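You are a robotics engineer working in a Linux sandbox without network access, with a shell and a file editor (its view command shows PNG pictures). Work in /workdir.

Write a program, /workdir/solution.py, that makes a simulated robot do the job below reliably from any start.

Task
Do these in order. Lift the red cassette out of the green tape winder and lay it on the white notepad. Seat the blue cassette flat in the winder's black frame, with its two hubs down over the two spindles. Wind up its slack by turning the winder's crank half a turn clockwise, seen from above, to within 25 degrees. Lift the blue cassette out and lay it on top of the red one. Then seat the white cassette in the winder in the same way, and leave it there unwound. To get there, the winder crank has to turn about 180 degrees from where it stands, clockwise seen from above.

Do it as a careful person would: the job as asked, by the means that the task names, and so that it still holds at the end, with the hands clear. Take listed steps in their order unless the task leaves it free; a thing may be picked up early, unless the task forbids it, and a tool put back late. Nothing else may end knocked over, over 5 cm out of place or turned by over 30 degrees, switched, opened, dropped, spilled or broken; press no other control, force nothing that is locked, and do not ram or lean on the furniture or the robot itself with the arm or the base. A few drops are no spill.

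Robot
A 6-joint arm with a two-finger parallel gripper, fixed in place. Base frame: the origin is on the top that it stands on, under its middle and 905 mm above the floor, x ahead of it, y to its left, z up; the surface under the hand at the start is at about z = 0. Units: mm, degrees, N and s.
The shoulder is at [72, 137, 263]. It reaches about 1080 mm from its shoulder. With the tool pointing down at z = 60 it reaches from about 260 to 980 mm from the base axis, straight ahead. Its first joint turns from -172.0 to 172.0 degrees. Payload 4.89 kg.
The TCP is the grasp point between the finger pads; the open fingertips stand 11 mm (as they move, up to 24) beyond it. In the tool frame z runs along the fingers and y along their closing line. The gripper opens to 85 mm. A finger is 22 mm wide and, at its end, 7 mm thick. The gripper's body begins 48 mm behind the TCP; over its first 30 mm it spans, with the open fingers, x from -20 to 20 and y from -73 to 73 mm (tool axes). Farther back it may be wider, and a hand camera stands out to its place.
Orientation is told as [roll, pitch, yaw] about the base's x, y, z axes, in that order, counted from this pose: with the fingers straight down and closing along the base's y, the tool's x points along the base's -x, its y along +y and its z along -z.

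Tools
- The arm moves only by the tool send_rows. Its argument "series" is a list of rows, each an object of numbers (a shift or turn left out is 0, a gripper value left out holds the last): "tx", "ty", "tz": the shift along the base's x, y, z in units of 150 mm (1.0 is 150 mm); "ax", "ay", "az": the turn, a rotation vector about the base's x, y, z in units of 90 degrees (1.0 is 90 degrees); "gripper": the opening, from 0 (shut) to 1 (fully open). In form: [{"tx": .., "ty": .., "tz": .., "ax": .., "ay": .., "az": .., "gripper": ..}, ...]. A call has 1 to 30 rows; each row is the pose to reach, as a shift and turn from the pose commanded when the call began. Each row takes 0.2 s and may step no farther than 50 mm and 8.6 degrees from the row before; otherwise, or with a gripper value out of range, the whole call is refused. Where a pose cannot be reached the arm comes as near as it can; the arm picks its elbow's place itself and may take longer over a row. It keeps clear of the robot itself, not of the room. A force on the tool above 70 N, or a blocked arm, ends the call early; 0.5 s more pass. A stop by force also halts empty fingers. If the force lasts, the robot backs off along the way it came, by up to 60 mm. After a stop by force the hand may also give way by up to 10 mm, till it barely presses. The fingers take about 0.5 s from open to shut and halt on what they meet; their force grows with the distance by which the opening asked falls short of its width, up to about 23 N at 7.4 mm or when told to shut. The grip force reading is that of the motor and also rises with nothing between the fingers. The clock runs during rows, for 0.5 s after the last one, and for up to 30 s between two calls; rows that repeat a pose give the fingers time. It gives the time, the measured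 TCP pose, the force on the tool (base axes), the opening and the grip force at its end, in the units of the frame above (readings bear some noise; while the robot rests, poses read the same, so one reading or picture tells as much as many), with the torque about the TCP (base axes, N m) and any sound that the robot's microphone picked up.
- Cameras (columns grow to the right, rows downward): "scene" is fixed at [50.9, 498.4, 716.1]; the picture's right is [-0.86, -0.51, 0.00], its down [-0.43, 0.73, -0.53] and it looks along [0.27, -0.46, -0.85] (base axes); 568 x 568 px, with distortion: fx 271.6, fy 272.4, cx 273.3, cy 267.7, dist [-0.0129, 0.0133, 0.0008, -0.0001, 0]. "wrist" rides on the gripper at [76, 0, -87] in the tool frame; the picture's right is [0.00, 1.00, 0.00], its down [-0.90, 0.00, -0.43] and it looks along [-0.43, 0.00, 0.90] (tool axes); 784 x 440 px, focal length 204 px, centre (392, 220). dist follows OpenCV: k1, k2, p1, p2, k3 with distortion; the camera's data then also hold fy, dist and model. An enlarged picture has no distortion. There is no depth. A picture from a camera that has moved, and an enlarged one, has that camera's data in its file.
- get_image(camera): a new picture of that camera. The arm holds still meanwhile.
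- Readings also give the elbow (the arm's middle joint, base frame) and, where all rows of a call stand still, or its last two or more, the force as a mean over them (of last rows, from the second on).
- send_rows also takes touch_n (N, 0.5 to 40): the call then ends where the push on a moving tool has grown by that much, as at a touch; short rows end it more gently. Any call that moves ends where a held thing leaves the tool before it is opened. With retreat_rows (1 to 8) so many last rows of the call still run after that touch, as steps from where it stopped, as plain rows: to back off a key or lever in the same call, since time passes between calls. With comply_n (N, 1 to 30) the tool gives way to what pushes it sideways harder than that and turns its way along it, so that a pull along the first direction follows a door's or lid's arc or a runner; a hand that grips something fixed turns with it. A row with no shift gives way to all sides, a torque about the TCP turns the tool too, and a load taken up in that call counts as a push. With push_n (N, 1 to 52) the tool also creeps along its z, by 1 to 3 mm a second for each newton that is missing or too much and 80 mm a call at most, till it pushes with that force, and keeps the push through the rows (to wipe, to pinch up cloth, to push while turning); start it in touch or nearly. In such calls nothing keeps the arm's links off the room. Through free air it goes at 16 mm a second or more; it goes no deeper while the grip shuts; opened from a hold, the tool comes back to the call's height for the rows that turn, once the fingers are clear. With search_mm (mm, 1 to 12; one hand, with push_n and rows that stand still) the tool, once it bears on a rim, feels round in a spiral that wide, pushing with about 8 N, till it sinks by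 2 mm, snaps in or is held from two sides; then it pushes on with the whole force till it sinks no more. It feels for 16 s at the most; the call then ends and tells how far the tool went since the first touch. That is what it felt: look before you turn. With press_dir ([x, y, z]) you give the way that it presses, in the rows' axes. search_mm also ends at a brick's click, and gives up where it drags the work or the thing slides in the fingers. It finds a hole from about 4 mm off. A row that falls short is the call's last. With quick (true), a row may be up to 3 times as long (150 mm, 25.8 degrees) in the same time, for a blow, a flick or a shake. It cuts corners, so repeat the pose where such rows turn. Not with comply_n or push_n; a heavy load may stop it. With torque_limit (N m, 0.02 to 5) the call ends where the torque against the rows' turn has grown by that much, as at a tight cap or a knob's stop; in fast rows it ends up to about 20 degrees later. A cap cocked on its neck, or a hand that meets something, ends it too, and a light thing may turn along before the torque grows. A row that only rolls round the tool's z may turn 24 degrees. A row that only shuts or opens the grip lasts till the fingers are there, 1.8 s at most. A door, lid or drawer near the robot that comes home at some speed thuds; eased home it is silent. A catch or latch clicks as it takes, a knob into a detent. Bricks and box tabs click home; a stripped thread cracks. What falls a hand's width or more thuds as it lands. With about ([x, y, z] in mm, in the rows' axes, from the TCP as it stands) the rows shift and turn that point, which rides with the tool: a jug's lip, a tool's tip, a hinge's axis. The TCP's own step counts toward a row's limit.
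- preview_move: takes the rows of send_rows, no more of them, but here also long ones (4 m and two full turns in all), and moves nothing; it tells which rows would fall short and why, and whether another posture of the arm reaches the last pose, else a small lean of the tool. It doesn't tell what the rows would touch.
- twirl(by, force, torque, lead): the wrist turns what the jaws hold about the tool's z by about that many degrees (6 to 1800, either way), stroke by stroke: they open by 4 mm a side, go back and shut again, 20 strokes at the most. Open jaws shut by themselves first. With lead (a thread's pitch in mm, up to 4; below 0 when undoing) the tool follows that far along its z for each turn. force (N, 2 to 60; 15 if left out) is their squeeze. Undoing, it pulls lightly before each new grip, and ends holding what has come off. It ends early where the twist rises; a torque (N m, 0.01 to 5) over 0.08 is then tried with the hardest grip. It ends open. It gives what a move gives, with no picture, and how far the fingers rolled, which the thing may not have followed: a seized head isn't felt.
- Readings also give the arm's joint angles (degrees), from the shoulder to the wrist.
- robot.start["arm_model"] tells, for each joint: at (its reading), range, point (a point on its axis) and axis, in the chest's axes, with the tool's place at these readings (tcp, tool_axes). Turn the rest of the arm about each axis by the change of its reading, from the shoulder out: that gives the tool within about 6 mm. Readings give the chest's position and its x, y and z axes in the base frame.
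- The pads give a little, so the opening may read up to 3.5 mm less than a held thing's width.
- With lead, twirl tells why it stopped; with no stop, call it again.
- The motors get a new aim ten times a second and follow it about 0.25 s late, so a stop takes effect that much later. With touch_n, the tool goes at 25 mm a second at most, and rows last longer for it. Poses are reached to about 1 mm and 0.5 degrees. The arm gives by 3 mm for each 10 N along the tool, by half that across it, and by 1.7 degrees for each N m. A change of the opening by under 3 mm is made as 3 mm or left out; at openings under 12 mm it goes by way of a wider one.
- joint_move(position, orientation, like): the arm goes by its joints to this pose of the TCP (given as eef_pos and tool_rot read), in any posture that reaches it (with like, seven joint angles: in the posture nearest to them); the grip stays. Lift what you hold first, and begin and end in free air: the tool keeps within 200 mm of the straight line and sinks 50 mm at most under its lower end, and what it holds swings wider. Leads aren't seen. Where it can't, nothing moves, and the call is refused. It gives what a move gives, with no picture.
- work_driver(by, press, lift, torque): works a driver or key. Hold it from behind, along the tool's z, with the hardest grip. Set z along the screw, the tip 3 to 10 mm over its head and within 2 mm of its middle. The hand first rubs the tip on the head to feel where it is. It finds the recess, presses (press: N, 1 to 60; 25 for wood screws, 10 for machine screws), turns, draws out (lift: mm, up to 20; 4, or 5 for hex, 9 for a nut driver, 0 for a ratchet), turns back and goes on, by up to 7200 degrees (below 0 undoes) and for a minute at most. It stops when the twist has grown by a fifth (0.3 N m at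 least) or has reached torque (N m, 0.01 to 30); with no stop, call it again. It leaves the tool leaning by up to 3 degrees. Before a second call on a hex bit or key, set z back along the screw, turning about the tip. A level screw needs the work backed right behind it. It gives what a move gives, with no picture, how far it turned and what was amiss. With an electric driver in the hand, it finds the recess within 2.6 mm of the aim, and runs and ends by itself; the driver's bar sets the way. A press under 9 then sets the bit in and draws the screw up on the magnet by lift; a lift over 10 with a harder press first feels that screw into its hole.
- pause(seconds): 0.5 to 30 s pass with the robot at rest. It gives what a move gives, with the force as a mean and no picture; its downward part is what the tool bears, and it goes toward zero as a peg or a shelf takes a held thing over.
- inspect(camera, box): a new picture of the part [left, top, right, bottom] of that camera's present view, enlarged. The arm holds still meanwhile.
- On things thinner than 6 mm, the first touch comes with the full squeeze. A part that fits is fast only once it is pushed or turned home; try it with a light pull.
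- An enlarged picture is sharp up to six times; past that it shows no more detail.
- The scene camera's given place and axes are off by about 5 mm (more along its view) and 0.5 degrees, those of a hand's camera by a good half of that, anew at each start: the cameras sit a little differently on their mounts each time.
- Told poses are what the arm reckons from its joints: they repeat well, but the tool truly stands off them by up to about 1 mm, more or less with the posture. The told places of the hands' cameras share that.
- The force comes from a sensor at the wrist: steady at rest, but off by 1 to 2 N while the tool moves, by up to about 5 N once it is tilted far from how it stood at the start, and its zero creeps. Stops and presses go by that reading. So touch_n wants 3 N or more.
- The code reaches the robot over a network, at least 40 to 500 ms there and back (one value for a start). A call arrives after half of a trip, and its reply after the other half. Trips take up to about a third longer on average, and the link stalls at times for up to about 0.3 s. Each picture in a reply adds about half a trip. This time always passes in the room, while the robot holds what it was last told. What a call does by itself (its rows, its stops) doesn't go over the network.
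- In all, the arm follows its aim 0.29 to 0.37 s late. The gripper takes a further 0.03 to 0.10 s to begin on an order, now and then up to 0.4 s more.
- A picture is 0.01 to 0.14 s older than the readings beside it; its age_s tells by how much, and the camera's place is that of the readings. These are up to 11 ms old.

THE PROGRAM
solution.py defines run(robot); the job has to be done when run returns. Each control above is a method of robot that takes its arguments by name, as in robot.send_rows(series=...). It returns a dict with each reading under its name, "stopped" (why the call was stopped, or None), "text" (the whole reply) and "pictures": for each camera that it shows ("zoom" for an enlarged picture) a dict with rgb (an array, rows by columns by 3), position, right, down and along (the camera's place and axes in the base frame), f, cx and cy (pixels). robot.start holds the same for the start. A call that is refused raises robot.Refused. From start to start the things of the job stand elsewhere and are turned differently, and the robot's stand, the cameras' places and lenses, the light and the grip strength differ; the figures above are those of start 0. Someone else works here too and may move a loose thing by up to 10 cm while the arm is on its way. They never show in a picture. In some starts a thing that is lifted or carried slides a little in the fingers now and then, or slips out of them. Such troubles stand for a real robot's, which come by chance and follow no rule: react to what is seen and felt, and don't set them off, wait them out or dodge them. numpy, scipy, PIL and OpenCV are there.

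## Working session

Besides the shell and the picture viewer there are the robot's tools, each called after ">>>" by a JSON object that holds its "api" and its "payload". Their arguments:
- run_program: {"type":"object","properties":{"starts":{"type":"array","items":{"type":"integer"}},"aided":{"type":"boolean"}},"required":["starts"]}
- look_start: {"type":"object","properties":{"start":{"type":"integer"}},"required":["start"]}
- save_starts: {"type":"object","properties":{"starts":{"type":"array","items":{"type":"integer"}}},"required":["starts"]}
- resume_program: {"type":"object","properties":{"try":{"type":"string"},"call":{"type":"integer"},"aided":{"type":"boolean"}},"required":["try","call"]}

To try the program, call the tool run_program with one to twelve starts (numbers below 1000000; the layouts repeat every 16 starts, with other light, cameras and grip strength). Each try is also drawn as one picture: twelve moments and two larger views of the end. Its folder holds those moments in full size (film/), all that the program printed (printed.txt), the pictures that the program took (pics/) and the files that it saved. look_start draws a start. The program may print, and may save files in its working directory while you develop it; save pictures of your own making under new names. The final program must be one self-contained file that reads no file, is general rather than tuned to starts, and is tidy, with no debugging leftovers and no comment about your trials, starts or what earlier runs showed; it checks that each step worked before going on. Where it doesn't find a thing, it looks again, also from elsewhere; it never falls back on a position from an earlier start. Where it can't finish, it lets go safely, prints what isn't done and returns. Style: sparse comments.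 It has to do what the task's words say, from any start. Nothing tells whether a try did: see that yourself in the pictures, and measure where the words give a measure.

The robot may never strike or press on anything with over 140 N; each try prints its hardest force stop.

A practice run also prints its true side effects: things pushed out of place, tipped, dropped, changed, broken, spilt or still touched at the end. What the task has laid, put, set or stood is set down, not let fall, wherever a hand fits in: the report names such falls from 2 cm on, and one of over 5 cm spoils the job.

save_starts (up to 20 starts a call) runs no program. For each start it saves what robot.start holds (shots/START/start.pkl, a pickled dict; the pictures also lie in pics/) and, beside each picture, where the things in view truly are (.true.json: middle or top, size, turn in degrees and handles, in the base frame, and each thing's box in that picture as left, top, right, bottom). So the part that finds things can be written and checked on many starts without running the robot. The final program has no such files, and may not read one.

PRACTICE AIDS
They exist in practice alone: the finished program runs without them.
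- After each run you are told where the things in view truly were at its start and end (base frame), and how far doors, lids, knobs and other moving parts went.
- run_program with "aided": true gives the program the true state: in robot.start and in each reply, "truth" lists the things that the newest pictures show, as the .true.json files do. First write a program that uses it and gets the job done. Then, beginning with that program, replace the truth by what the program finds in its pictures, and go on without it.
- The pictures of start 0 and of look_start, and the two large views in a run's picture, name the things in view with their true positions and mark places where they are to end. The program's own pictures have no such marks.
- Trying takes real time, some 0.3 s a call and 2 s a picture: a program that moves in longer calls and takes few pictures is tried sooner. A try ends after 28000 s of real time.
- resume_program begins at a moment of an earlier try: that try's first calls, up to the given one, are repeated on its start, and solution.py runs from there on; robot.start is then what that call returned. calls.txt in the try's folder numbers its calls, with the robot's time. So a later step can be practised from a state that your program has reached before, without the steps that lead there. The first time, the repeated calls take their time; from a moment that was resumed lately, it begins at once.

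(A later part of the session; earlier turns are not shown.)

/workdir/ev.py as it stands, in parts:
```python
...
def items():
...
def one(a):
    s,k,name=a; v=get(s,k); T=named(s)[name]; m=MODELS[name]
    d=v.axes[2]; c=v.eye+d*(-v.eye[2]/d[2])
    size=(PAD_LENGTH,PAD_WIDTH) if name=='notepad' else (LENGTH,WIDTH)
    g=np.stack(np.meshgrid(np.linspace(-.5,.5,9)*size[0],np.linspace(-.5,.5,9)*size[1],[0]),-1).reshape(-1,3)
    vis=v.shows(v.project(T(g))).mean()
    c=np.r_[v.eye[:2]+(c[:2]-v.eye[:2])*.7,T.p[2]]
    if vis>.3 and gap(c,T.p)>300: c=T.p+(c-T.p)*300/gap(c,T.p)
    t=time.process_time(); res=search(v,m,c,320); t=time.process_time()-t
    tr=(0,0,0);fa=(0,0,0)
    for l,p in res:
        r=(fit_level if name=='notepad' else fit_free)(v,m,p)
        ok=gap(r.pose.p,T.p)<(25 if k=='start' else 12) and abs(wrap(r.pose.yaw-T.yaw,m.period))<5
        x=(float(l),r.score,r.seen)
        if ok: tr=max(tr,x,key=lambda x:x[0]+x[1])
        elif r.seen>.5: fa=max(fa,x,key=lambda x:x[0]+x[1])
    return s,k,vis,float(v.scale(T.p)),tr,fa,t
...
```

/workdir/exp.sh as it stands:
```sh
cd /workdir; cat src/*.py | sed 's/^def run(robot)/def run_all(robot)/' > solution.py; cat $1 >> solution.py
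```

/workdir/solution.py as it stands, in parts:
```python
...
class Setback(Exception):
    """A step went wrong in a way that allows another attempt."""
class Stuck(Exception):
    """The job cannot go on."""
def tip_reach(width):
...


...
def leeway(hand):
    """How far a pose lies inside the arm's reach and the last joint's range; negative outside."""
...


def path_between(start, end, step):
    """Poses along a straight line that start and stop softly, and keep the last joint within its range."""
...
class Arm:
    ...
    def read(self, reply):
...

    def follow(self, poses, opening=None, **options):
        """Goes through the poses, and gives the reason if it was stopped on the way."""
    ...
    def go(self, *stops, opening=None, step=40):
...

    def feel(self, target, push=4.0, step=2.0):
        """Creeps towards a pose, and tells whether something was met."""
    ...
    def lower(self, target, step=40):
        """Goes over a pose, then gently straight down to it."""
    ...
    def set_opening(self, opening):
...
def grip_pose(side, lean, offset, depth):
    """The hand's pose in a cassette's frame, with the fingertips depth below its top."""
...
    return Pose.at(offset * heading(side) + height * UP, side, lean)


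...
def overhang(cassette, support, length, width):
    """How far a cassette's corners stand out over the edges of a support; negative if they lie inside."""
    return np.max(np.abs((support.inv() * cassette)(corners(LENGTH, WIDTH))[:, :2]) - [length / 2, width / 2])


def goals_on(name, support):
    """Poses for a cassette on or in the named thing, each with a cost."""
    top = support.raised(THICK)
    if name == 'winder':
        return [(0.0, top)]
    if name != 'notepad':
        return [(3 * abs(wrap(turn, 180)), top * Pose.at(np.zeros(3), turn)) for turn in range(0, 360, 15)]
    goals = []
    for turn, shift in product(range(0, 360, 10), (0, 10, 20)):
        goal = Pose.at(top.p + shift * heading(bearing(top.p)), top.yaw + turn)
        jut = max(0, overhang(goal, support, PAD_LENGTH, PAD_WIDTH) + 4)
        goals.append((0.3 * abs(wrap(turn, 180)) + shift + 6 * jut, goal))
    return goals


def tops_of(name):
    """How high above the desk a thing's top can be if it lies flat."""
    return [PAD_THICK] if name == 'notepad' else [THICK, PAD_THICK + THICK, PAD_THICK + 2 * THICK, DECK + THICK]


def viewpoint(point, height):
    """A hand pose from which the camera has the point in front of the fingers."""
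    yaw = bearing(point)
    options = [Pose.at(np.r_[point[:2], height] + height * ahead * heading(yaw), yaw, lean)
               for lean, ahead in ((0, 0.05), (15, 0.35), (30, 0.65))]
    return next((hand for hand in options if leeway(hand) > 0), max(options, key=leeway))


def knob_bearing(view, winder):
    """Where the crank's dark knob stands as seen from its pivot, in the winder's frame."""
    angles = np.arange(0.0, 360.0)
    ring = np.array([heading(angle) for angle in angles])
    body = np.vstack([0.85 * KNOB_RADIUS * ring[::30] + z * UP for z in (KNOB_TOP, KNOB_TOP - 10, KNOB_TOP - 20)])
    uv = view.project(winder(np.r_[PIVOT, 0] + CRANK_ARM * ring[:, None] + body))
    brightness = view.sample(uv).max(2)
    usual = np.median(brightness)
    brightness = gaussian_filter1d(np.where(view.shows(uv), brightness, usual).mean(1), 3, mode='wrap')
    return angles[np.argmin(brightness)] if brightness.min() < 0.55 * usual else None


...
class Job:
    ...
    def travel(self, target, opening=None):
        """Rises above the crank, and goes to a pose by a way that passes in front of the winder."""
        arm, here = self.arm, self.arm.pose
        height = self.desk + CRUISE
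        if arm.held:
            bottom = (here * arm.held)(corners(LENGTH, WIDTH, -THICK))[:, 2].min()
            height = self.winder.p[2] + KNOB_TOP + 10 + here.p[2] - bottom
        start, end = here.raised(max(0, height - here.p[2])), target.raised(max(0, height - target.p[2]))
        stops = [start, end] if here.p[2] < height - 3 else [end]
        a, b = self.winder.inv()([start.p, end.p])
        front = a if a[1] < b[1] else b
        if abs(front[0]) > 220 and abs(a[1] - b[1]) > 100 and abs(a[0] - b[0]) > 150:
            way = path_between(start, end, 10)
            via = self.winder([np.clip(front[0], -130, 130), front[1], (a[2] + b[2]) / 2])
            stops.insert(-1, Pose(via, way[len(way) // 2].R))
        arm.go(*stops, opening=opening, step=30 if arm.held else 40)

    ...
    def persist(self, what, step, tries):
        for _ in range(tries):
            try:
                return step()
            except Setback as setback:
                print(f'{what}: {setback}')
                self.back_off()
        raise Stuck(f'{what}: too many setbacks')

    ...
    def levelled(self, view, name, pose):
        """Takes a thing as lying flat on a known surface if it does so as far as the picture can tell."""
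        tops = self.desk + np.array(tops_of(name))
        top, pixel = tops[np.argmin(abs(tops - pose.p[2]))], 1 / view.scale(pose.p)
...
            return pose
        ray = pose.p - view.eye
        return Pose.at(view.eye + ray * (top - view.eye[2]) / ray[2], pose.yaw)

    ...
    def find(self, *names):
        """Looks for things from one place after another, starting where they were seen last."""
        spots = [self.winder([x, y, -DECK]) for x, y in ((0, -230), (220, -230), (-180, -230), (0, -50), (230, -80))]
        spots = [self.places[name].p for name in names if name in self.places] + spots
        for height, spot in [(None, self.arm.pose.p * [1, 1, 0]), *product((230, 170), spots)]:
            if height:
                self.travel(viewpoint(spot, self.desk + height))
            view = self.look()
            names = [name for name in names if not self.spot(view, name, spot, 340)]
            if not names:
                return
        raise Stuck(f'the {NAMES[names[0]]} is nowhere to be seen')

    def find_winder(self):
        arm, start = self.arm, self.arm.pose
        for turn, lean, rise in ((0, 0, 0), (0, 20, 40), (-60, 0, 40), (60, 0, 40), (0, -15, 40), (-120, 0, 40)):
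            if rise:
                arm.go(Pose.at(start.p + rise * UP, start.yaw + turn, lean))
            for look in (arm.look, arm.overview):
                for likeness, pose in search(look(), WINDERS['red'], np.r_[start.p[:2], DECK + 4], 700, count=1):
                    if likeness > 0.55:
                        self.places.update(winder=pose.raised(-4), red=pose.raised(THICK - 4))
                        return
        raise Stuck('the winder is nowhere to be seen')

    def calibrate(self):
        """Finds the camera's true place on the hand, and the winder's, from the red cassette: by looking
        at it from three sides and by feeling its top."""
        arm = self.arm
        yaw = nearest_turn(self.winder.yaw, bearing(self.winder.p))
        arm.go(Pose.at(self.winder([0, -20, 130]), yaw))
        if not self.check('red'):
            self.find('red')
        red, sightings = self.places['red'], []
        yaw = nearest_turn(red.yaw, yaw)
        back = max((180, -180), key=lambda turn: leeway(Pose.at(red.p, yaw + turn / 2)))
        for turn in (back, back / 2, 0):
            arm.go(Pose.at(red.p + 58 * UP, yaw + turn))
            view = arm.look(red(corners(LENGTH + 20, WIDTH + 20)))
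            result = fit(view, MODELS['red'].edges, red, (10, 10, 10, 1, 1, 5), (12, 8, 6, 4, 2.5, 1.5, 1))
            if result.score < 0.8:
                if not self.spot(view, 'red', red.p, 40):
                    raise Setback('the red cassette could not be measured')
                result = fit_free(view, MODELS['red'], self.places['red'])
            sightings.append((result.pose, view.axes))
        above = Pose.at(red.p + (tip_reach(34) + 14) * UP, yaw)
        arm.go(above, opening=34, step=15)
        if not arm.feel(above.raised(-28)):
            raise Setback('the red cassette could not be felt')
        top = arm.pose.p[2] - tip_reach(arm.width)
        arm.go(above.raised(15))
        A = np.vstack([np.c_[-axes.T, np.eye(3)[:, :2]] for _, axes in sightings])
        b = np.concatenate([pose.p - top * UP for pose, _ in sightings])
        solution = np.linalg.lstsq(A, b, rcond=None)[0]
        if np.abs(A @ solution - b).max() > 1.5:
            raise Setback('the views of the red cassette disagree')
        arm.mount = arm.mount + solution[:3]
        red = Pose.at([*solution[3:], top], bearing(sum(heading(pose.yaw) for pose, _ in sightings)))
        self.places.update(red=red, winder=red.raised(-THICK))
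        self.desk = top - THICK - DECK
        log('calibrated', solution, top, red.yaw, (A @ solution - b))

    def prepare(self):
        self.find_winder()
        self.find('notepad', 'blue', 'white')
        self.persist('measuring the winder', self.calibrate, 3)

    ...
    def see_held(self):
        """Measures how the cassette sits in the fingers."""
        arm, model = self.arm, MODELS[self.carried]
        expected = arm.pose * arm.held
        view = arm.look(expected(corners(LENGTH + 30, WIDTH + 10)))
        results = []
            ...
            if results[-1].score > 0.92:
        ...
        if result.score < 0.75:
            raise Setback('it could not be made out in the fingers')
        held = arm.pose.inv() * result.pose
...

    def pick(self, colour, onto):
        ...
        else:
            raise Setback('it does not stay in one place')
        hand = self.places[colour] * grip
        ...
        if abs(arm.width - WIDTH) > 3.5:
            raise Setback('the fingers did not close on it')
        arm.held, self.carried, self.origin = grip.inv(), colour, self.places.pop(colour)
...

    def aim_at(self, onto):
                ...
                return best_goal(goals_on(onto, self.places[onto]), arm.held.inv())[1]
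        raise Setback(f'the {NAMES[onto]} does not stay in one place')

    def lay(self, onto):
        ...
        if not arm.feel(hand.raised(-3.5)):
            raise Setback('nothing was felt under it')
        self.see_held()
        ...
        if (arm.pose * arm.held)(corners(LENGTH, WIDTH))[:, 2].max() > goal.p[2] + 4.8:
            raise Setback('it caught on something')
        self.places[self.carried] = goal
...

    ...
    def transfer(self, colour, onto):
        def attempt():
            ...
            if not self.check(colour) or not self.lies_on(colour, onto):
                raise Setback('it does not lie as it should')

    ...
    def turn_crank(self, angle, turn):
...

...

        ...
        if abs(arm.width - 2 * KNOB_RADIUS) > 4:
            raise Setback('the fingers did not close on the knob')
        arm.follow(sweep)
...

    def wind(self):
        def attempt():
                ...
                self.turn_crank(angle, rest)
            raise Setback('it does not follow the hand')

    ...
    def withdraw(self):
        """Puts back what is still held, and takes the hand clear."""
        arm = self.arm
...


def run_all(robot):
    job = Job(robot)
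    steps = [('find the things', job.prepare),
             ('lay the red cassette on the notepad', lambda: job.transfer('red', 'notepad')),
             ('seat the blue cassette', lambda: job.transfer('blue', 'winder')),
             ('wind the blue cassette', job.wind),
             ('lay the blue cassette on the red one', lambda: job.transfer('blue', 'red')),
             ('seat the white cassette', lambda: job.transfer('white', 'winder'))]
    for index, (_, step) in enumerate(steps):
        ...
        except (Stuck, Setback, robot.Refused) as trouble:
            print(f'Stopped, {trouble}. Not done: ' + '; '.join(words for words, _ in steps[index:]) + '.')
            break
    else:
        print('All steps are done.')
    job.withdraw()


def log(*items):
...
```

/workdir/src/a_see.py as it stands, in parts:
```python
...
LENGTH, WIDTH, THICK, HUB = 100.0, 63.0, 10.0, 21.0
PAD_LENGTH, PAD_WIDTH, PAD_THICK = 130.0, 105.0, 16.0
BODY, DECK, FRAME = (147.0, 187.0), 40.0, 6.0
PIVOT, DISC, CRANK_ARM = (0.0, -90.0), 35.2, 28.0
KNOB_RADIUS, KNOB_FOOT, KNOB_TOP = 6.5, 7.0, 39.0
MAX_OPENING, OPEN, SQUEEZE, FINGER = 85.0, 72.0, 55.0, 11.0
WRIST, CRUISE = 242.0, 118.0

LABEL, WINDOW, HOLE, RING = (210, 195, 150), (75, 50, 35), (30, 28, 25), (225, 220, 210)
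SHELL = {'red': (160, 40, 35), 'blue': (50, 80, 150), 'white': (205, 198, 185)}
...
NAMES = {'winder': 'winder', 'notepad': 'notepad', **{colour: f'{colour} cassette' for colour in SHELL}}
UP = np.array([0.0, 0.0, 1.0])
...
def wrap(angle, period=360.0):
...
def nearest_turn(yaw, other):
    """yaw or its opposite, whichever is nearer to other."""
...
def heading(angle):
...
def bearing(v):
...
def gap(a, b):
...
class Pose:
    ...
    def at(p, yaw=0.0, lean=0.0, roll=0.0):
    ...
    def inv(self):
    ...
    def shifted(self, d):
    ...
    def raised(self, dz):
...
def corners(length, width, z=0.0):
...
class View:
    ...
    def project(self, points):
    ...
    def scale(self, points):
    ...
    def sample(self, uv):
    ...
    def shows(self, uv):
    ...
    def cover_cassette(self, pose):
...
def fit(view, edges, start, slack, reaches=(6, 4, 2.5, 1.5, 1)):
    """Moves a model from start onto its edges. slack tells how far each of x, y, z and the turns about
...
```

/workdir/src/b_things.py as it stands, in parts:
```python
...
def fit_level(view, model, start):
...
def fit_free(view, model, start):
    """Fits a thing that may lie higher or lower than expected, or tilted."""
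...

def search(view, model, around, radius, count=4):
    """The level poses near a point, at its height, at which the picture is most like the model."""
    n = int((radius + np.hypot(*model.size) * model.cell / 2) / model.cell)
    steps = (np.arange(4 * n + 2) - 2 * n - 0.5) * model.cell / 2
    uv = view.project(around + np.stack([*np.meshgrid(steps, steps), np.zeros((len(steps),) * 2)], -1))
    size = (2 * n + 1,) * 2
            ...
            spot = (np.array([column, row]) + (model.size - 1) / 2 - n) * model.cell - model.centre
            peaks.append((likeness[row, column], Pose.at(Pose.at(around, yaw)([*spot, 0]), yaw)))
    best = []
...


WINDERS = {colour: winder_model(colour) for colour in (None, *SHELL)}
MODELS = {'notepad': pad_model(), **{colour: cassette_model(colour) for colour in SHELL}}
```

```bash
cd /workdir && cat > src/d_job.py <<'EOF'


# ---------------------------------------------------------------- planning

def hand_underside():
    """Points on the fingers, open and closed on a cassette, on the gripper's body and on the camera."""
    outline = ((0, 0), (7, 0), (9, 20), (14, 35), (22, 45), (30, 55))
    fingers = [(x, side * (width / 2 + out), up - tip_reach(width)) for x, side, width, (out, up)
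               in product(np.linspace(-FINGER, FINGER, 5), (1, -1), (OPEN, WIDTH), outline)]
    return np.array([*fingers, *product((-20, -7, 7, 20), range(-72, 73, 12), [48]),
                     *product((-95, -82, -69), range(-24, 25, 12), [70])])


def headroom(points, floor, solids):
    """The least height of the points over what stands under them. A solid is its top's pose, length and width."""
    room = points[:, 2].min() - floor
    for top, length, width in solids:
        x, y, z = top.inv()(points).T
        room = z[(abs(x) < length / 2 + 2.5) & (abs(y) < width / 2 + 2.5)].min(initial=room)
    return room


def grip_pose(side, lean, offset, depth):
    """The hand's pose in a cassette's frame, with the fingertips depth below its top."""
    height = tip_reach(WIDTH) * np.cos(np.radians(lean)) + FINGER * np.sin(np.radians(abs(lean))) - depth
    return Pose.at(offset * heading(side) + height * UP, side, lean)


def awkwardness(hand):
    return 30 * max(0, -leeway(hand)) + 3 * max(0, hand.tilt - 35) + 0.03 * abs(wrap(hand.yaw - bearing(hand.p)))


def best_goal(goals, grip):
    return min(((cost + awkwardness(goal * grip), goal) for cost, goal in goals), key=lambda option: option[0])


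def overhang(cassette, support, length, width):
    """How far a cassette's corners stand out over the edges of a support; negative if they lie inside."""
    return np.max(np.abs((support.inv() * cassette)(corners(LENGTH, WIDTH))[:, :2]) - [length / 2, width / 2])


def goals_on(name, support):
    """Poses for a cassette on or in the named thing, each with a cost."""
    top = support.raised(THICK)
    if name == 'winder':
        return [(0.0, top)]
    if name != 'notepad':
        return [(3 * abs(wrap(turn, 180)), top * Pose.at(np.zeros(3), turn)) for turn in range(0, 360, 15)]
    goals = []
    for turn, shift in product(range(0, 360, 10), (0, 10, 20)):
        goal = Pose.at(top.p + shift * heading(bearing(top.p)), top.yaw + turn)
        jut = max(0, overhang(goal, support, PAD_LENGTH, PAD_WIDTH) + 4)
        goals.append((0.3 * abs(wrap(turn, 180)) + shift + 6 * jut, goal))
    return goals


def tops_of(name):
    """How high above the desk a thing's top can be if it lies flat."""
    return [PAD_THICK] if name == 'notepad' else [THICK, PAD_THICK + THICK, PAD_THICK + 2 * THICK, DECK + THICK]


def viewpoint(point, height):
    """A hand pose from which the camera has the point in front of the fingers."""
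    yaw = bearing(point)
    options = [Pose.at(np.r_[point[:2], height] + height * ahead * heading(yaw), yaw, lean)
               for lean, ahead in ((0, 0.05), (15, 0.35), (30, 0.65))]
    return next((hand for hand in options if leeway(hand) > 0), max(options, key=leeway))


def knob_bearing(view, winder):
    """Where the crank's dark knob stands as seen from its pivot, in the winder's frame."""
    angles = np.arange(0.0, 360.0)
    ring = np.array([heading(angle) for angle in angles])
    body = np.vstack([0.85 * KNOB_RADIUS * ring[::30] + z * UP for z in (KNOB_TOP, KNOB_TOP - 10, KNOB_TOP - 20)])
    uv = view.project(winder(np.r_[PIVOT, 0] + CRANK_ARM * ring[:, None] + body))
    brightness = view.sample(uv).max(2)
    usual = np.median(brightness)
    brightness = gaussian_filter1d(np.where(view.shows(uv), brightness, usual).mean(1), 3, mode='wrap')
    return angles[np.argmin(brightness)] if brightness.min() < 0.55 * usual else None


# ---------------------------------------------------------------- the job

class Job:
    def __init__(self, robot):
        self.arm, self.places, self.desk = Arm(robot), {}, 0.0
        self.crank = self.crank_goal = self.carried = self.origin = None
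        self.blocked = []

    @property
    def winder(self):
        return self.places['winder']

    @property
    def clearing(self):
        return self.winder([0, -190, -DECK])

    def solids(self, without):
        knob = np.r_[PIVOT, KNOB_TOP] + CRANK_ARM * heading(self.crank)
        parts = [((0, -50, 0), 150, 190), ((0, 0, FRAME), 111, 74), ((*PIVOT, KNOB_FOOT), 64, 64), (knob, 16, 16)]
        sizes = {'notepad': (PAD_LENGTH, PAD_WIDTH), **dict.fromkeys(SHELL, (LENGTH, WIDTH))}
        return ([(self.winder * Pose(top), length, width) for top, length, width in parts] +
                [(pose, *sizes[name]) for name, pose in self.places.items() if name not in ('winder', without)])

    # Getting about

    def travel(self, target, opening=None):
        """Rises above the crank, and goes to a pose by a way that passes in front of the winder."""
        arm, here = self.arm, self.arm.pose
        height = self.desk + CRUISE
        if arm.held:
            bottom = (here * arm.held)(corners(LENGTH, WIDTH, -THICK))[:, 2].min()
            height = self.winder.p[2] + KNOB_TOP + 10 + here.p[2] - bottom
        start, end = here.raised(max(0, height - here.p[2])), target.raised(max(0, height - target.p[2]))
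        stops = [start, end] if here.p[2] < height - 3 else [end]
        a, b = self.winder.inv()([start.p, end.p])
        front = a if a[1] < b[1] else b
        if abs(front[0]) > 220 and abs(a[1] - b[1]) > 100 and abs(a[0] - b[0]) > 150:
            way = path_between(start, end, 10)
            via = self.winder([np.clip(front[0], -130, 130), front[1], (a[2] + b[2]) / 2])
            stops.insert(-1, Pose(via, way[len(way) // 2].R))
        arm.go(*stops, opening=opening, step=30 if arm.held else 40)

    def back_off(self):
        arm = self.arm
        with suppress(Setback):
            if not arm.held and arm.width > 5:
                arm.set_opening(min(MAX_OPENING, arm.width + 9))
            arm.go(arm.pose.raised(max(10, self.desk + CRUISE - 20 - arm.pose.p[2])), step=15)

    def persist(self, what, step, tries):
        for _ in range(tries):
            try:
                return step()
            except Setback as setback:
                print(f'{what}: {setback}')
                log('SETBACK', setback)
                self.back_off()
        raise Stuck(f'{what}: too many setbacks')

    # Finding things

    def look(self, points=None):
        view = self.arm.look(points)
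        if self.arm.held:
            view.cover_cassette(self.arm.pose * self.arm.held)
        return view

    def sight(self, view, name, around, radius):
        """The best match for a thing in a picture, and its merit. Up to 1 of that comes from the likeness
        and up to 1 from the edges."""
        if name == 'winder':
            return self.sight_winder(view, around, radius)
        model, merit, best = MODELS[name], 0.0, None
        for top in sorted(tops_of(name), key=lambda top: abs(self.desk + top - around[2])):
            for likeness, pose in search(view, model, Pose([*around[:2], self.desk + top]), radius):
                result = (fit_level if name == 'notepad' else fit_free)(view, model, pose)
                if likeness + result.score > merit and result.seen > 0.55:
                    merit, best = likeness + result.score, self.levelled(view, name, result.pose)
            if merit > SURE:
                break
        log('sight', name, float(merit), best)
        return merit, best

    def sight_winder(self, view, around, radius):
        content = next((colour for colour in SHELL if colour in self.places
                        and gap(self.places[colour].p, self.winder.p) < 15), None)
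        model = WINDERS[content]
        result = fit_level(view, model, self.winder)
        if result.score < 0.6:
            for _, pose in search(view, model, Pose([*around[:2], self.winder.p[2] + 4]), radius + 100, count=1):
                result = fit_level(view, model, pose.raised(-4))
        log('winder', result, self.winder.inv() * result.pose)
        moved = gap(result.pose.p, self.winder.p) > 2.2 or abs(wrap(result.pose.yaw - self.winder.yaw)) > 1.5
        pose = Pose.at([*result.pose.p[:2], self.winder.p[2]], result.pose.yaw) if moved else self.winder
        return 2.2 * result.score * (result.seen > 0.2), pose

    def levelled(self, view, name, pose):
        """Takes a thing as lying flat on a known surface if it does so as far as the picture can tell."""
        tops = self.desk + np.array(tops_of(name))
        top, pixel = tops[np.argmin(abs(tops - pose.p[2]))], 1 / view.scale(pose.p)
        if pose.tilt > 2 + 4 * pixel or abs(top - pose.p[2]) > 1.2 + 3 * pixel:
            return pose
        ray = pose.p - view.eye
        return Pose.at(view.eye + ray * (top - view.eye[2]) / ray[2], pose.yaw)

    def check(self, name, pose=None):
        """Looks closely at a place, or at where a thing was seen last, and remembers it if it is there."""
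        pose = pose or self.places[name]
        outline = corners(160, 200) - [0, 50, 0] if name == 'winder' else corners(170, 150)
        self.view = self.look(pose(outline))
        merit, pose = self.sight(self.view, name, pose.p, 40)
        if merit > ENOUGH:
            self.places[name] = pose
        return merit > ENOUGH

    def find(self, *names):
        """Looks for things from one place after another, starting where they were seen last."""
        here = np.r_[self.arm.pose.p[:2], self.desk]
        spots = [self.winder([x, y, -DECK]) for x, y in ((0, -230), (220, -230), (-180, -230), (0, -50), (230, -80))]
        spots = [self.places[name].p if name in self.places else here for name in names if len(names) == 1] + spots
        for height, spot in [(None, here), *product((230, 170), spots)]:
            if height:
                self.travel(viewpoint(spot, self.desk + height), None if self.arm.held else MAX_OPENING)
            view = self.look()
            sightings = {name: self.sight(view, name, spot, 340) for name in names}
            names = [name for name, (merit, pose) in sightings.items() if merit < HINT or not self.check(name, pose)]
            if not names:
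                return
        raise Stuck(f'the {NAMES[names[0]]} is nowhere to be seen')

    def find_winder(self):
        arm, start = self.arm, self.arm.pose
        for turn, lean, rise in ((0, 0, 0), (0, 20, 40), (-60, 0, 40), (60, 0, 40), (0, -15, 40), (-120, 0, 40)):
            if rise:
                arm.go(Pose.at(start.p + rise * UP, start.yaw + turn, lean))
            for look in (arm.look, arm.overview):
                for likeness, pose in search(look(), WINDERS['red'], Pose([*start.p[:2], DECK + 4]), 700, count=1):
                    if likeness > 0.55:
                        self.places.update(winder=pose.raised(-4), red=pose.raised(THICK - 4))
                        return
        raise Stuck('the winder is nowhere to be seen')

    def calibrate(self):
        """Finds the camera's true place on the hand, and the winder's, from the red cassette: by looking
        at it from three sides and by feeling its top."""
        arm = self.arm
        yaw = nearest_turn(self.winder.yaw, bearing(self.winder.p))
        arm.go(Pose.at(self.winder([0, -20, 130]), yaw), opening=MAX_OPENING)
        if not self.check('red'):
            self.find('red')
        red = self.places['red']
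        yaw = nearest_turn(red.yaw, yaw)

        def sighting(turn):
            arm.go(Pose.at(red.p + 58 * UP, yaw + turn), opening=MAX_OPENING)
            view = arm.look(red(corners(LENGTH + 20, WIDTH + 20)))
            result = fit(view, MODELS['red'].edges, red, (10, 10, 10, 1, 1, 5), (12, 8, 6, 4, 2.5, 1.5, 1))
            if result.score < 0.85:
                result = max(result, fit_free(view, MODELS['red'], self.sight(view, 'red', red.p, 40)[1] or red),
                             key=lambda option: option.score)
            if result.score < 0.75:
                raise Setback('the red cassette could not be measured')
            return result.pose, view.axes

        back = max((180, -180), key=lambda turn: leeway(Pose.at(red.p, yaw + turn / 2)))
        sightings = [sighting(turn) for turn in (back, back / 2, 0)]
        above = Pose.at(red.p + (tip_reach(34) + 14) * UP, yaw)
        arm.go(above, opening=34, step=15)
        if not arm.feel(above.raised(-28)):
            raise Setback('the red cassette could not be felt')
        top = arm.pose.p[2] - tip_reach(arm.width)
        arm.go(above)
        sightings.append(sighting(0))
        A = np.vstack([np.c_[-axes.T, np.eye(3)[:, :2]] for _, axes in sightings])
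        b = np.concatenate([pose.p - top * UP for pose, _ in sightings])
        solution = np.linalg.lstsq(A, b, rcond=None)[0]
        log('calibrated', solution, top, (A @ solution - b))
        if np.abs(A @ solution - b).max() > 1.5:
            raise Setback('the views of the red cassette disagree')
        arm.mount = arm.mount + solution[:3]
        red = Pose.at([*solution[3:], top], bearing(sum(heading(pose.yaw) for pose, _ in sightings)))
        self.places.update(red=red, winder=red.raised(-THICK))
        self.desk = top - THICK - DECK

    def prepare(self):
        self.persist('finding the winder', self.find_winder, 2)
        self.persist('measuring the winder', self.calibrate, 4)
        self.crank_goal = self.persist('finding the crank', self.see_knob, 2) - 180
        self.persist('finding the things', lambda: self.find('notepad', 'blue', 'white'), 2)

    # Moving cassettes

    def plan_grip(self, colour, onto):
        """The plainest grip that has room and reaches both the cassette and its goal. The hand always leans,
        because the pads' corners hold a low edge better than their ends, and by preference towards the
        clearing. Near the robot's base it has to lean outwards and hold the cassette by its outer part."""
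        pose, solids, options = self.places[colour], self.solids(colour), []
        for side, lean, offset, depth in product((0, 180), (-15, 15, 20, 25, 30), range(-30, 31, 10), (5.5, 4.5, 3)):
            grip = grip_pose(side, lean, offset, depth)
            hand = pose * grip
            if leeway(hand) > -5 and headroom(hand(UNDERSIDE), self.desk, solids) > -0.7:
                stray = max(0, gap(hand([0, 0, WRIST]), self.clearing) - 220)
                tried = sum(gap(hand.p, point) < 15 for point in self.blocked)
                cost = 0.5 * abs(lean - 3) + abs(offset) - 10 * depth + 0.3 * stray + 50 * tried
                options.append((cost + 2 * awkwardness(hand), grip))
        best, least, goals = None, np.inf, goals_on(onto, self.places[onto])
        for cost, grip in sorted(options, key=lambda option: option[0]):
            if cost < least and (total := cost + best_goal(goals, grip)[0]) < least:
                best, least = grip, total
        log('grip', best, float(least))
        return best

    def pick(self, colour, onto):
        arm = self.arm
        if colour not in self.places:
            self.find(colour)
        for _ in range(4):
            pose = self.places[colour]
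            grip = self.plan_grip(colour, onto)
            self.travel((pose * grip).raised(50) if grip else viewpoint(pose.p, self.desk + 130), OPEN)
            if not self.check(colour):
                self.find(colour)
            elif gap(pose.p, self.places[colour].p) < 12 and abs(wrap(pose.yaw - self.places[colour].yaw)) < 10:
                break
        else:
            raise Setback('it does not stay in one place')
        grip = self.plan_grip(colour, onto)
        if not grip:
            self.pull_clear(colour)
            raise Setback('there was no room for the fingers')
        hand = self.places[colour] * grip
        self.blocked.append(hand.p)
        arm.lower(hand)
        arm.set_opening(SQUEEZE)
        if abs(arm.width - WIDTH) > 3.5:
            raise Setback('the fingers did not close on it')
        arm.held, self.carried, self.origin, self.blocked = grip.inv(), colour, self.places.pop(colour), []
        arm.go(hand.raised(15), step=6)
        self.see_held()

    def pull_clear(self, colour):
        """Draws a cassette away from the winder with the fingertips on its top."""
        arm, pose = self.arm, self.places[colour]
        x, y, _ = (self.winder.inv()(pose.p) + [0, 50, 0]) / [*BODY, 1]
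        out = self.winder.R @ ([np.sign(x), 0, 0] if abs(x) > abs(y) else [0, np.sign(y), 0])
        inside = pose.inv().R @ out
        spot = pose(0.6 * inside * [LENGTH / 2, WIDTH / 2, 0])
        hand = Pose.at(spot + tip_reach(0) * UP, nearest_turn(bearing(out), bearing(spot)))
        self.travel(hand, 0)
        arm.lower(hand.raised(14))
        if arm.feel(hand.raised(-8)):
            arm.follow([arm.pose.shifted(step * out) for step in range(3, 60, 3)], push_n=5)

    def see_held(self):
        """Measures how the cassette sits in the fingers."""
        arm, model = self.arm, MODELS[self.carried]
        expected = arm.pose * arm.held
        view = arm.look(expected(corners(LENGTH + 30, WIDTH + 10)))
        results = []
        for pitch, shift in product((0, -15, 15, -35, 35), (0, -14, 14)):
            results.append(fit_free(view, model, expected * Pose.at([shift, 0, 0], 0, pitch)))
            if results[-1].score > 0.92:
                break
        result = max(results, key=lambda option: option.score)
        log('held', len(results), result, arm.pose.inv() * result.pose)
        if result.score < 0.75:
            self.put_back()
            raise Setback('it could not be made out in the fingers')
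        held = arm.pose.inv() * result.pose
        yaw, pitch, roll = held.angles
        arm.held = Pose.at(held.p, yaw, pitch, roll if abs(roll) > 3 else 0)

    def goal_on(self, onto):
        grip = self.arm.held.inv()
        goal = best_goal(goals_on(onto, self.places[onto]), grip)[1]
        if leeway(goal * grip) < -8 or (goal * grip).tilt > 45:
            self.put_back()
            raise Setback('it needs another grip')
        return goal

    def aim_at(self, onto):
        """Brings the held cassette near its support, and looks at both."""
        arm = self.arm
        for _ in range(4):
            support = self.places[onto]
            hand = self.goal_on(onto) * arm.held.inv()
            if onto != 'winder':
                yaw = bearing(self.clearing - support.p)
                hand = Pose.at(support.p + 125 * heading(yaw), yaw, hand.angles[1])
            self.travel(hand)
            self.see_held()
            if not self.check(onto):
                self.find(onto)
            if gap(support.p, self.places[onto].p) < 30:
                return
        raise Setback(f'the {NAMES[onto]} does not stay in one place')

    def lay(self, onto):
        arm = self.arm
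        self.aim_at(onto)
        goal = self.goal_on(onto)
        self.travel(goal * arm.held.inv())
        arm.lower((goal * arm.held.inv()).raised(13), step=25)
        self.see_held()
        hand = goal * arm.held.inv()
        arm.go(hand.raised(11))
        if not arm.feel(hand.raised(-3.5)):
            raise Setback('nothing was felt under it')
        self.see_held()
        log('resting', goal.inv() * arm.pose * arm.held)
        if (arm.pose * arm.held)(corners(LENGTH, WIDTH))[:, 2].max() > goal.p[2] + 4.8:
            raise Setback('it caught on something')
        self.let_go(goal)

    def put_back(self):
        arm = self.arm
        hand = self.origin * arm.held.inv()
        if gap(arm.pose.p, hand.p) > 10:
            self.travel(hand)
        arm.feel(hand.raised(-12), step=4)
        self.let_go(self.origin)

    def let_go(self, place):
        arm = self.arm
        arm.held, self.places[self.carried] = None, place
        arm.set_opening(OPEN)
        arm.go(arm.pose.raised(12), arm.pose.raised(58), step=12)

    def lies_on(self, colour, onto):
        """Looks whether a cassette lies flat where it belongs."""
        if not self.check(colour):
            return False
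        pose = self.places[colour]
        if onto != 'winder':
            for z in (0, -THICK):
                self.view.cover_cassette(pose.raised(z))
            pad = fit_level(self.view, MODELS['notepad'], self.places['notepad'])
            log('pad', pad)
            if pad.seen > 0.15 and pad.score < 0.5:
                return False
        offset = self.places[onto].raised(THICK).inv() * pose
        log('lies', colour, offset)
        play = {'winder': 4.5, 'red': 8, 'notepad': 28}[onto]
        return gap(offset.p, (0, 0)) < play and abs(offset.p[2]) < 2 and offset.tilt < 2.5

    def transfer(self, colour, onto):
        def attempt():
            if not self.arm.held:
                self.pick(colour, onto)
            self.lay(onto)
            if not self.lies_on(colour, onto):
                raise Setback('it does not lie as it should')

        self.persist(NAMES[colour], attempt, 10)

    # The crank

    def see_knob(self):
        for ahead, height in ((45, 100), (70, 130), (10, 130), (45, 100)):
            pivot, yaw = self.winder([*PIVOT, 0]), nearest_turn(self.winder.yaw, self.arm.pose.yaw)
            self.travel(Pose.at(pivot + ahead * heading(yaw) + height * UP, yaw), 40)
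            if not self.check('winder'):
                self.find('winder')
            elif (angle := knob_bearing(self.view, self.winder)) is not None:
                log('knob', angle)
                self.crank = angle
                return angle
        raise Setback('its knob is nowhere to be seen')

    def turn_crank(self, turn):
        """Takes the knob and leads it round, as far as the wrist allows."""
        arm = self.arm

        def hand_at(angle, side):
            place = np.r_[PIVOT, KNOB_FOOT + 11 + tip_reach(2 * KNOB_RADIUS)] + CRANK_ARM * heading(angle)
            return self.winder * Pose.at(place, angle + side)

        angles = self.crank + np.linspace(0, turn, int(abs(turn) / 5) + 2)
        sweep = max((list(takewhile(lambda hand: leeway(hand) > 0, (hand_at(angle, side) for angle in angles)))
                     for side in (0, 180)), key=len)
        self.travel(sweep[0], 40)
        arm.lower(sweep[0])
        arm.set_opening(0)
        if abs(arm.width - 2 * KNOB_RADIUS) > 4:
            raise Setback('the fingers did not close on the knob')
        arm.follow(sweep)
        arm.set_opening(40)
        arm.go(arm.pose.raised(35), step=15)

    def wind(self):
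        def attempt():
            for _ in range(4):
                rest = wrap(self.crank_goal - self.see_knob() + 90) - 90
                if abs(rest) < 8:
                    return
                self.turn_crank(rest)
            raise Setback('it does not follow the hand')

        self.persist('crank', attempt, 3)

    def withdraw(self):
        """Puts back what is still held, and takes the hand clear."""
        arm = self.arm
        with suppress(Setback):
            if arm.held:
                self.put_back()
        with suppress(Setback):
            arm.go(arm.pose.raised(max(0, self.desk + 200 - arm.pose.p[2])))


UNDERSIDE = hand_underside()


def run(robot):
    job = Job(robot)
    steps = [('find the things', job.prepare),
             ('lay the red cassette on the notepad', lambda: job.transfer('red', 'notepad')),
             ('seat the blue cassette', lambda: job.transfer('blue', 'winder')),
             ('wind the blue cassette', job.wind),
             ('lay the blue cassette on the red one', lambda: job.transfer('blue', 'red')),
             ('seat the white cassette', lambda: job.transfer('white', 'winder'))]
    for index, (_, step) in enumerate(steps):
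        try:
            step()
        except (Stuck, Setback, robot.Refused) as trouble:
            print(f'Stopped, {trouble}. Not done: ' + '; '.join(words for words, _ in steps[index:]) + '.')
            break
    else:
        print('All steps are done.')
    job.withdraw()
EOF
cat > ed.py <<'EOF'
def sub(f,*pairs):
    f='/workdir/src/'+f
    s=open(f).read()
    for a,b in pairs:
        assert s.count(a)==1,(f,a,s.count(a))
        s=s.replace(a,b)
    open(f,'w').write(s)
EOF
python3 - <<'EOF'
from ed import sub
sub('b_things.py',("def search(view, model, around, radius, count=4):\n    \"\"\"The level poses near a point, at its height, at which the picture is most like the model.\"\"\"","def search(view, model, plane, radius, count=4):\n    \"\"\"The poses in a plane, near its origin, at which the picture is most like the model.\"\"\""),
("view.project(around + np.stack([*np.meshgrid(steps, steps), np.zeros((len(steps),) * 2)], -1))","view.project(plane(np.stack([*np.meshgrid(steps, steps), np.zeros((len(steps),) * 2)], -1)))"),
("Pose.at(Pose.at(around, yaw)([*spot, 0]), yaw)","plane * Pose.at(np.zeros(3), yaw) * Pose([*spot, 0])"))
sub('a_see.py',("WRIST, CRUISE = 242.0, 118.0\n","WRIST, CRUISE = 242.0, 118.0\nHINT, ENOUGH, SURE = 1.05, 1.32, 1.48\n"))
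EOF
sed -i 's/search(v,m,c,320)/search(v,m,Pose(c),320)/' ev.py
cat > e4.py <<'EOF'


def run(robot):
    job = Job(robot); arm = job.arm
    job.prepare()
    job.transfer('red', 'notepad')
    job.pick('blue', 'winder')
    job.travel(job.winder.raised(10) * arm.held.inv())
EOF
sh exp.sh e4.py; python3 -m py_compile solution.py
```

```text
(no output)
```

>>> {"api": "run_program", "payload": {"starts": [3], "aided": true}}

```text
start 3: the program ran to its end; ended at 109 s after 54 calls; force stops 0; side effects: drawer cassette is still touched; picture: runs/018_start3/film.png
truly, at the start (base frame, mm): cassette middle [520.0, -200.0, 45.0], turned 180.0 degrees; notepad middle [287.0, -15.0, 8.0], turned -27.0 degrees; cassette middle [663.0, 91.0, 5.0], turned 128.0 degrees; winder tape well top [520.0, -200.0, 40.0], turned 180.0 degrees; winder crank middle [515.0, -110.0, 47.0], turned to 0.0 degrees (shut 0.0, open 360.0); cassette middle [802.0, 96.0, 5.0], turned -56.0 degrees; mixer master knob middle [395.0, -427.0, 179.0], turned to 0.0 degrees (shut 0.0, open 270.0); mixer power switch middle [385.0, -380.0, 134.0], turned to -0.0 degrees (shut 0.0, open 48.0); mixer treble knob middle [466.0, -430.0, 182.0], turned to 135.0 degrees (shut 0.0, open 270.0); mixer echo knob middle [502.0, -430.0, 182.0], turned to 0.0 degrees (shut 0.0, open 270.0); monitor screen middle [190.0, -464.0, 436.0], turned to -0.0 degrees (shut 0.0, open 15.0); mixer mute switch middle [535.0, -391.0, 146.0], turned to -0.0 degrees (shut 0.0, open 48.0); wooden block middle [400.0, -470.0, 34.0], turned 180.0 degrees; card reader middle [180.0, -380.0, 20.0], turned -180.0 degrees; card reader copy button middle [140.0, -362.0, 31.0], slid to -0.0 (shut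 0.0, open 4.0); computer keyboard middle [215.0, -200.0, 13.0], turned 180.0 degrees
truly, at the end (base frame, mm): cassette middle [286.0, -14.0, 21.0], turned 153.0 degrees; notepad middle [287.0, -15.0, 8.0], turned -27.0 degrees; cassette middle [520.0, -199.0, 94.0], turned 180.0 degrees; winder tape well top [520.0, -200.0, 40.0], turned -180.0 degrees; winder crank middle [515.0, -110.0, 47.0], turned to 0.0 degrees (shut 0.0, open 360.0); cassette middle [802.0, 96.0, 5.0], turned -56.0 degrees; tape winder middle [520.0, -150.0, 24.0], turned -180.0 degrees; furry microphone cover middle [580.0, -349.0, 21.0]; mixer echo knob middle [502.0, -430.0, 182.0], turned to 0.0 degrees (shut 0.0, open 270.0); mixer treble knob middle [466.0, -430.0, 182.0], turned to 135.0 degrees (shut 0.0, open 270.0); red patch lead middle [694.0, -341.0, 2.0]; mixer master knob middle [395.0, -427.0, 179.0], turned to 0.0 degrees (shut 0.0, open 270.0); desk mixer middle [585.0, -470.0, 130.0], turned -180.0 degrees; wooden block middle [400.0, -470.0, 34.0], turned 180.0 degrees; computer keyboard middle [215.0, -200.0, 13.0], turned 180.0 degrees; portable drive middle [665.0, -470.0, 7.0], turned -175.0 degrees
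truly, parts that move: winder crank turns from 0 (shut) to 360 (open) degrees: 0 at the start, 0 to 0 on the way, 0 at the end; mixer master knob turns from 0 (shut) to 270 (open) degrees: 0 at the start, 0 to 0 on the way, 0 at the end; mixer power switch turns from 0 (shut) to 48 (open) degrees: -0 at the start, -0 to -0 on the way, -0 at the end; mixer treble knob turns from 0 (shut) to 270 (open) degrees: 135 at the start, 135 to 135 on the way, 135 at the end; mixer echo knob turns from 0 (shut) to 270 (open) degrees: 0 at the start, 0 to 0 on the way, 0 at the end; monitor screen turns from 0 (shut) to 15 (open) degrees: -0 at the start, -0 to -0 on the way, -0 at the end; mixer mute switch turns from 0 (shut) to 48 (open) degrees: -0 at the start, -0 to -0 on the way, -0 at the end; card reader copy button slides from 0 (shut) to 4 (open) mm: -0 at the start, -0 to -0 on the way, -0 at the end
```

```bash
cd /workdir && cat > harness.py <<'EOF'


def dump(job):
    a = job.arm
    P = lambda p: (p.p.round(2).tolist(), p.angles.round(2).tolist())
    return dict(places={k: P(v) for k, v in job.places.items()}, desk=float(job.desk), crank=float(job.crank), goal=float(job.crank_goal),
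                mount=a.mount.round(2).tolist(), held=P(a.held) if a.held else None, carried=job.carried, origin=P(job.origin) if job.origin else None)


def restore(robot, d):
    class R:
        def __getattr__(self, k): return getattr(robot, k)
    r = R(); r.start = dict(robot.pause(seconds=0.5)); r.start['pictures'] = robot.get_image(camera='wrist')['pictures']
    job = Job(r)
    P = lambda v: Pose.at(v[0], *v[1]) if v else None
    job.places = {k: P(v) for k, v in d['places'].items()}
    job.desk, job.crank, job.crank_goal, job.carried, job.origin = d['desk'], d['crank'], d['goal'], d['carried'], P(d['origin'])
    job.arm.mount, job.arm.held = np.array(d['mount']), P(d['held'])
    return job


def truth(robot, job):
    T = robot.get_image(camera='scene').get('truth') or []
    T = T if isinstance(T, list) else T.get('things')
    return [(job.winder.inv()(t['centre']).round().tolist(), round(wrap(t['yaw'] - job.winder.yaw)), t['tilt']) for t in T if t['name'] == 'cassette']


def drops(robot, job, colour, points):
    arm = job.arm
    for x, y, yaw in points:
        def get():
            if not arm.held: job.pick(colour, 'winder')
        job.persist(colour, get, 8)
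        hand = job.winder * Pose.at([x, y, 10], yaw) * arm.held.inv()
        if leeway(hand) < 0: hand = job.winder * Pose.at([x, y, 10], yaw + 180) * arm.held.inv()
        job.travel(hand)
        arm.held = None; arm.set_opening(70)
        arm.go(arm.pose.raised(15))
        clock = robot.pause(seconds=0.5)['clock']
        T = [t for t in truth(robot, job) if abs(t[0][0] - x) < 110 and abs(t[0][1] - y) < 110]
        print('DROP', (x, y, yaw), 'clock', clock, T); log('DROP', str((x, y, yaw)), clock, str(T)); log('STATE', str(dump(job)))
    job.transfer(colour, 'winder')
EOF
cat > exp.sh <<'EOF'
cd /workdir; cat src/*.py | sed 's/^def run(robot)/def run_all(robot)/' > solution.py; cat harness.py $1 >> solution.py; python3 -m py_compile solution.py
EOF
cat > e5.py <<'EOF'


def run(robot):
    job = Job(robot); arm = job.arm
    job.prepare()
    job.transfer('red', 'notepad')
    log('STATE', str(dump(job)))
    try:
        drops(robot, job, 'blue', [(10, -45, 15), (-10, -110, 20), (28, -75, 0), (28, -100, 40), (0, -160, 90), (0, -180, 0), (0, -165, 30), (0, -165, 0), (0, -152, 0)])
    except Stuck as s: print('STUCK', s)
EOF
sh exp.sh e5.py; sed -n '/calibrated/,$p' runs/018_start3/log.txt | grep -v ^rows | cut -c1-150
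```

```text
calibrated [2.5 -1.6 -2.3 520.1 -199.7] 49.86 [0.0 0.1 -0.1 0.0 -0.1 0.2 -0.0 0.0 -0.1 -0.1 0.0 -0.1]
winder s0.86 v1.00 [519.3 -199.2 40.1][179.7 -0.3 -0.1] [0.8 -0.4 0.3][0.0 -0.3 -0.1]
knob 1.00
sight notepad 0.65 [529.4 2.9 15.9][-0.5 0.0 0.0]
sight blue 1.21 [663.9 90.7 9.9][127.2 0.0 0.0]
sight white 0.71 [635.3 29.6 45.4][-47.1 5.4 6.8]
sight blue 1.62 [663.6 91.0 9.9][127.8 0.0 0.0]
sight notepad 0.75 [655.0 -165.9 15.9][89.3 0.0 0.0]
sight white 1.30 [798.7 95.3 9.9][-55.8 0.0 0.0]
sight white 1.63 [799.1 95.3 9.9][-55.8 0.0 0.0]
sight notepad 1.77 [285.3 -14.1 15.9][153.3 0.0 0.0]
sight notepad 1.77 [285.5 -13.9 15.9][153.3 0.0 0.0]
grip [0.0 0.0 16.4][180.0 20.0 0.0] -34.54
sight red 1.58 [520.2 -199.7 49.9][179.6 0.0 0.0]
grip [0.0 0.0 16.4][180.0 20.0 0.0] -34.55
open 55.00 62.70 [-0.5 0.0 3.9]
held 1 s1.00 v0.92 [519.0 -200.1 62.5][179.1 -0.3 1.1] [5.7 -0.2 -16.7][179.6 19.5 0.9]
held 1 s1.00 v0.92 [410.1 -11.6 98.7][-179.3 0.1 1.0] [5.4 -0.1 -16.5][179.5 19.5 0.9]
sight notepad 1.74 [286.3 -14.1 15.9][153.2 0.0 0.0]
held 1 s0.99 v0.93 [286.4 -14.5 38.3][153.5 -0.2 0.7] [5.7 0.0 -16.6][179.6 19.5 0.8]
held 1 s0.99 v0.91 [286.3 -14.2 25.4][153.0 -0.3 1.0] [5.8 -0.1 -16.6][179.5 19.0 0.8]
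resting [-0.1 0.0 -0.5][-0.2 -0.3 0.2]
open 72.00 72.00 [-0.7 0.4 0.5]
sight red 1.75 [285.9 -14.0 25.9][152.9 0.0 0.0]
pad s1.00 v0.89 [286.4 -14.7 15.3][153.2 -0.0 -0.0]
lies red [0.4 0.1 0.0][-0.3 0.0 0.0]
grip [0.0 0.0 14.9][180.0 15.0 0.0] -44.78
sight blue 1.85 [662.5 91.4 9.9][127.9 0.0 0.0]
grip [0.0 0.0 14.9][180.0 15.0 0.0] -44.78
open 55.00 63.20 [-1.0 0.7 1.6]
held 1 s1.00 v0.93 [663.1 89.9 24.2][128.3 0.4 0.5] [5.0 -0.2 -14.7][-179.6 15.3 0.7]
```

>>> {"api": "run_program", "payload": {"starts": [3], "aided": true}}

```text
start 3: the program ran to its end; ended at 301 s after 147 calls; force stops 0; side effects: drawer cassette was dropped, not set down; picture: runs/019_start3/film.png
truly, at the start (base frame, mm): cassette middle [520.0, -200.0, 45.0], turned 180.0 degrees; notepad middle [287.0, -15.0, 8.0], turned -27.0 degrees; cassette middle [663.0, 91.0, 5.0], turned 128.0 degrees; winder tape well top [520.0, -200.0, 40.0], turned 180.0 degrees; winder crank middle [515.0, -110.0, 47.0], turned to 0.0 degrees (shut 0.0, open 360.0); cassette middle [802.0, 96.0, 5.0], turned -56.0 degrees; mixer master knob middle [395.0, -427.0, 179.0], turned to 0.0 degrees (shut 0.0, open 270.0); mixer power switch middle [385.0, -380.0, 134.0], turned to -0.0 degrees (shut 0.0, open 48.0); mixer treble knob middle [466.0, -430.0, 182.0], turned to 135.0 degrees (shut 0.0, open 270.0); mixer echo knob middle [502.0, -430.0, 182.0], turned to 0.0 degrees (shut 0.0, open 270.0); monitor screen middle [190.0, -464.0, 436.0], turned to -0.0 degrees (shut 0.0, open 15.0); mixer mute switch middle [535.0, -391.0, 146.0], turned to -0.0 degrees (shut 0.0, open 48.0); wooden block middle [400.0, -470.0, 34.0], turned 180.0 degrees; card reader middle [180.0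, -380.0, 20.0], turned -180.0 degrees; card reader copy button middle [140.0, -362.0, 31.0], slid to -0.0 (shut 0.0, open 4.0); computer keyboard middle [215.0, -200.0, 13.0], turned 180.0 degrees
truly, at the end (base frame, mm): cassette middle [310.0, 57.0, 21.0], turned 152.0 degrees; notepad middle [311.0, 56.0, 8.0], turned -28.0 degrees; cassette middle [468.0, -196.0, 51.0], turned 163.0 degrees; winder tape well top [520.0, -200.0, 40.0], turned -180.0 degrees; winder crank middle [515.0, -110.0, 47.0], turned to 0.8 degrees (shut 0.0, open 360.0); cassette middle [802.0, 96.0, 5.0], turned -56.0 degrees; computer keyboard middle [215.0, -200.0, 13.0], turned 180.0 degrees; tape winder middle [520.0, -150.0, 24.0], turned -180.0 degrees; card reader middle [180.0, -380.0, 20.0], turned -180.0 degrees; card reader copy button middle [140.0, -362.0, 31.0], slid to -0.0 (shut 0.0, open 4.0); furry microphone cover middle [580.0, -349.0, 21.0]; wooden block middle [400.0, -470.0, 34.0], turned 180.0 degrees; desk mixer middle [585.0, -470.0, 130.0], turned -180.0 degrees; red patch lead middle [694.0, -341.0, 2.0]; monitor screen middle [190.0, -464.0, 436.0], turned to -0.0 degrees (shut 0.0, open 15.0)
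truly, parts that move: winder crank turns from 0 (shut) to 360 (open) degrees: 0 at the start, 0 to 0.8 on the way, 0.8 at the end; mixer master knob turns from 0 (shut) to 270 (open) degrees: 0 at the start, 0 to 0 on the way, 0 at the end; mixer power switch turns from 0 (shut) to 48 (open) degrees: -0 at the start, -0 to -0 on the way, -0 at the end; mixer treble knob turns from 0 (shut) to 270 (open) degrees: 135 at the start, 135 to 135 on the way, 135 at the end; mixer echo knob turns from 0 (shut) to 270 (open) degrees: 0 at the start, 0 to 0 on the way, 0 at the end; monitor screen turns from 0 (shut) to 15 (open) degrees: -0 at the start, -0 to -0 on the way, -0 at the end; mixer mute switch turns from 0 (shut) to 48 (open) degrees: -0 at the start, -0 to -0 on the way, -0 at the end; card reader copy button slides from 0 (shut) to 4 (open) mm: -0 at the start, -0 to -0 on the way, -0 at the end
red cassette: it slipped out of the fingers
DROP (10, -45, 15) clock 140.3 [([1.0, -40.0, 11.0], -2, 3)]
DROP (-10, -110, 20) clock 162.1 [([-15.0, -118.0, 25.0], 15, 24)]
DROP (28, -75, 0) clock 226.3 [([52.0, -4.0, 11.0], -17, 177)]
STUCK the blue cassette is nowhere to be seen
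```

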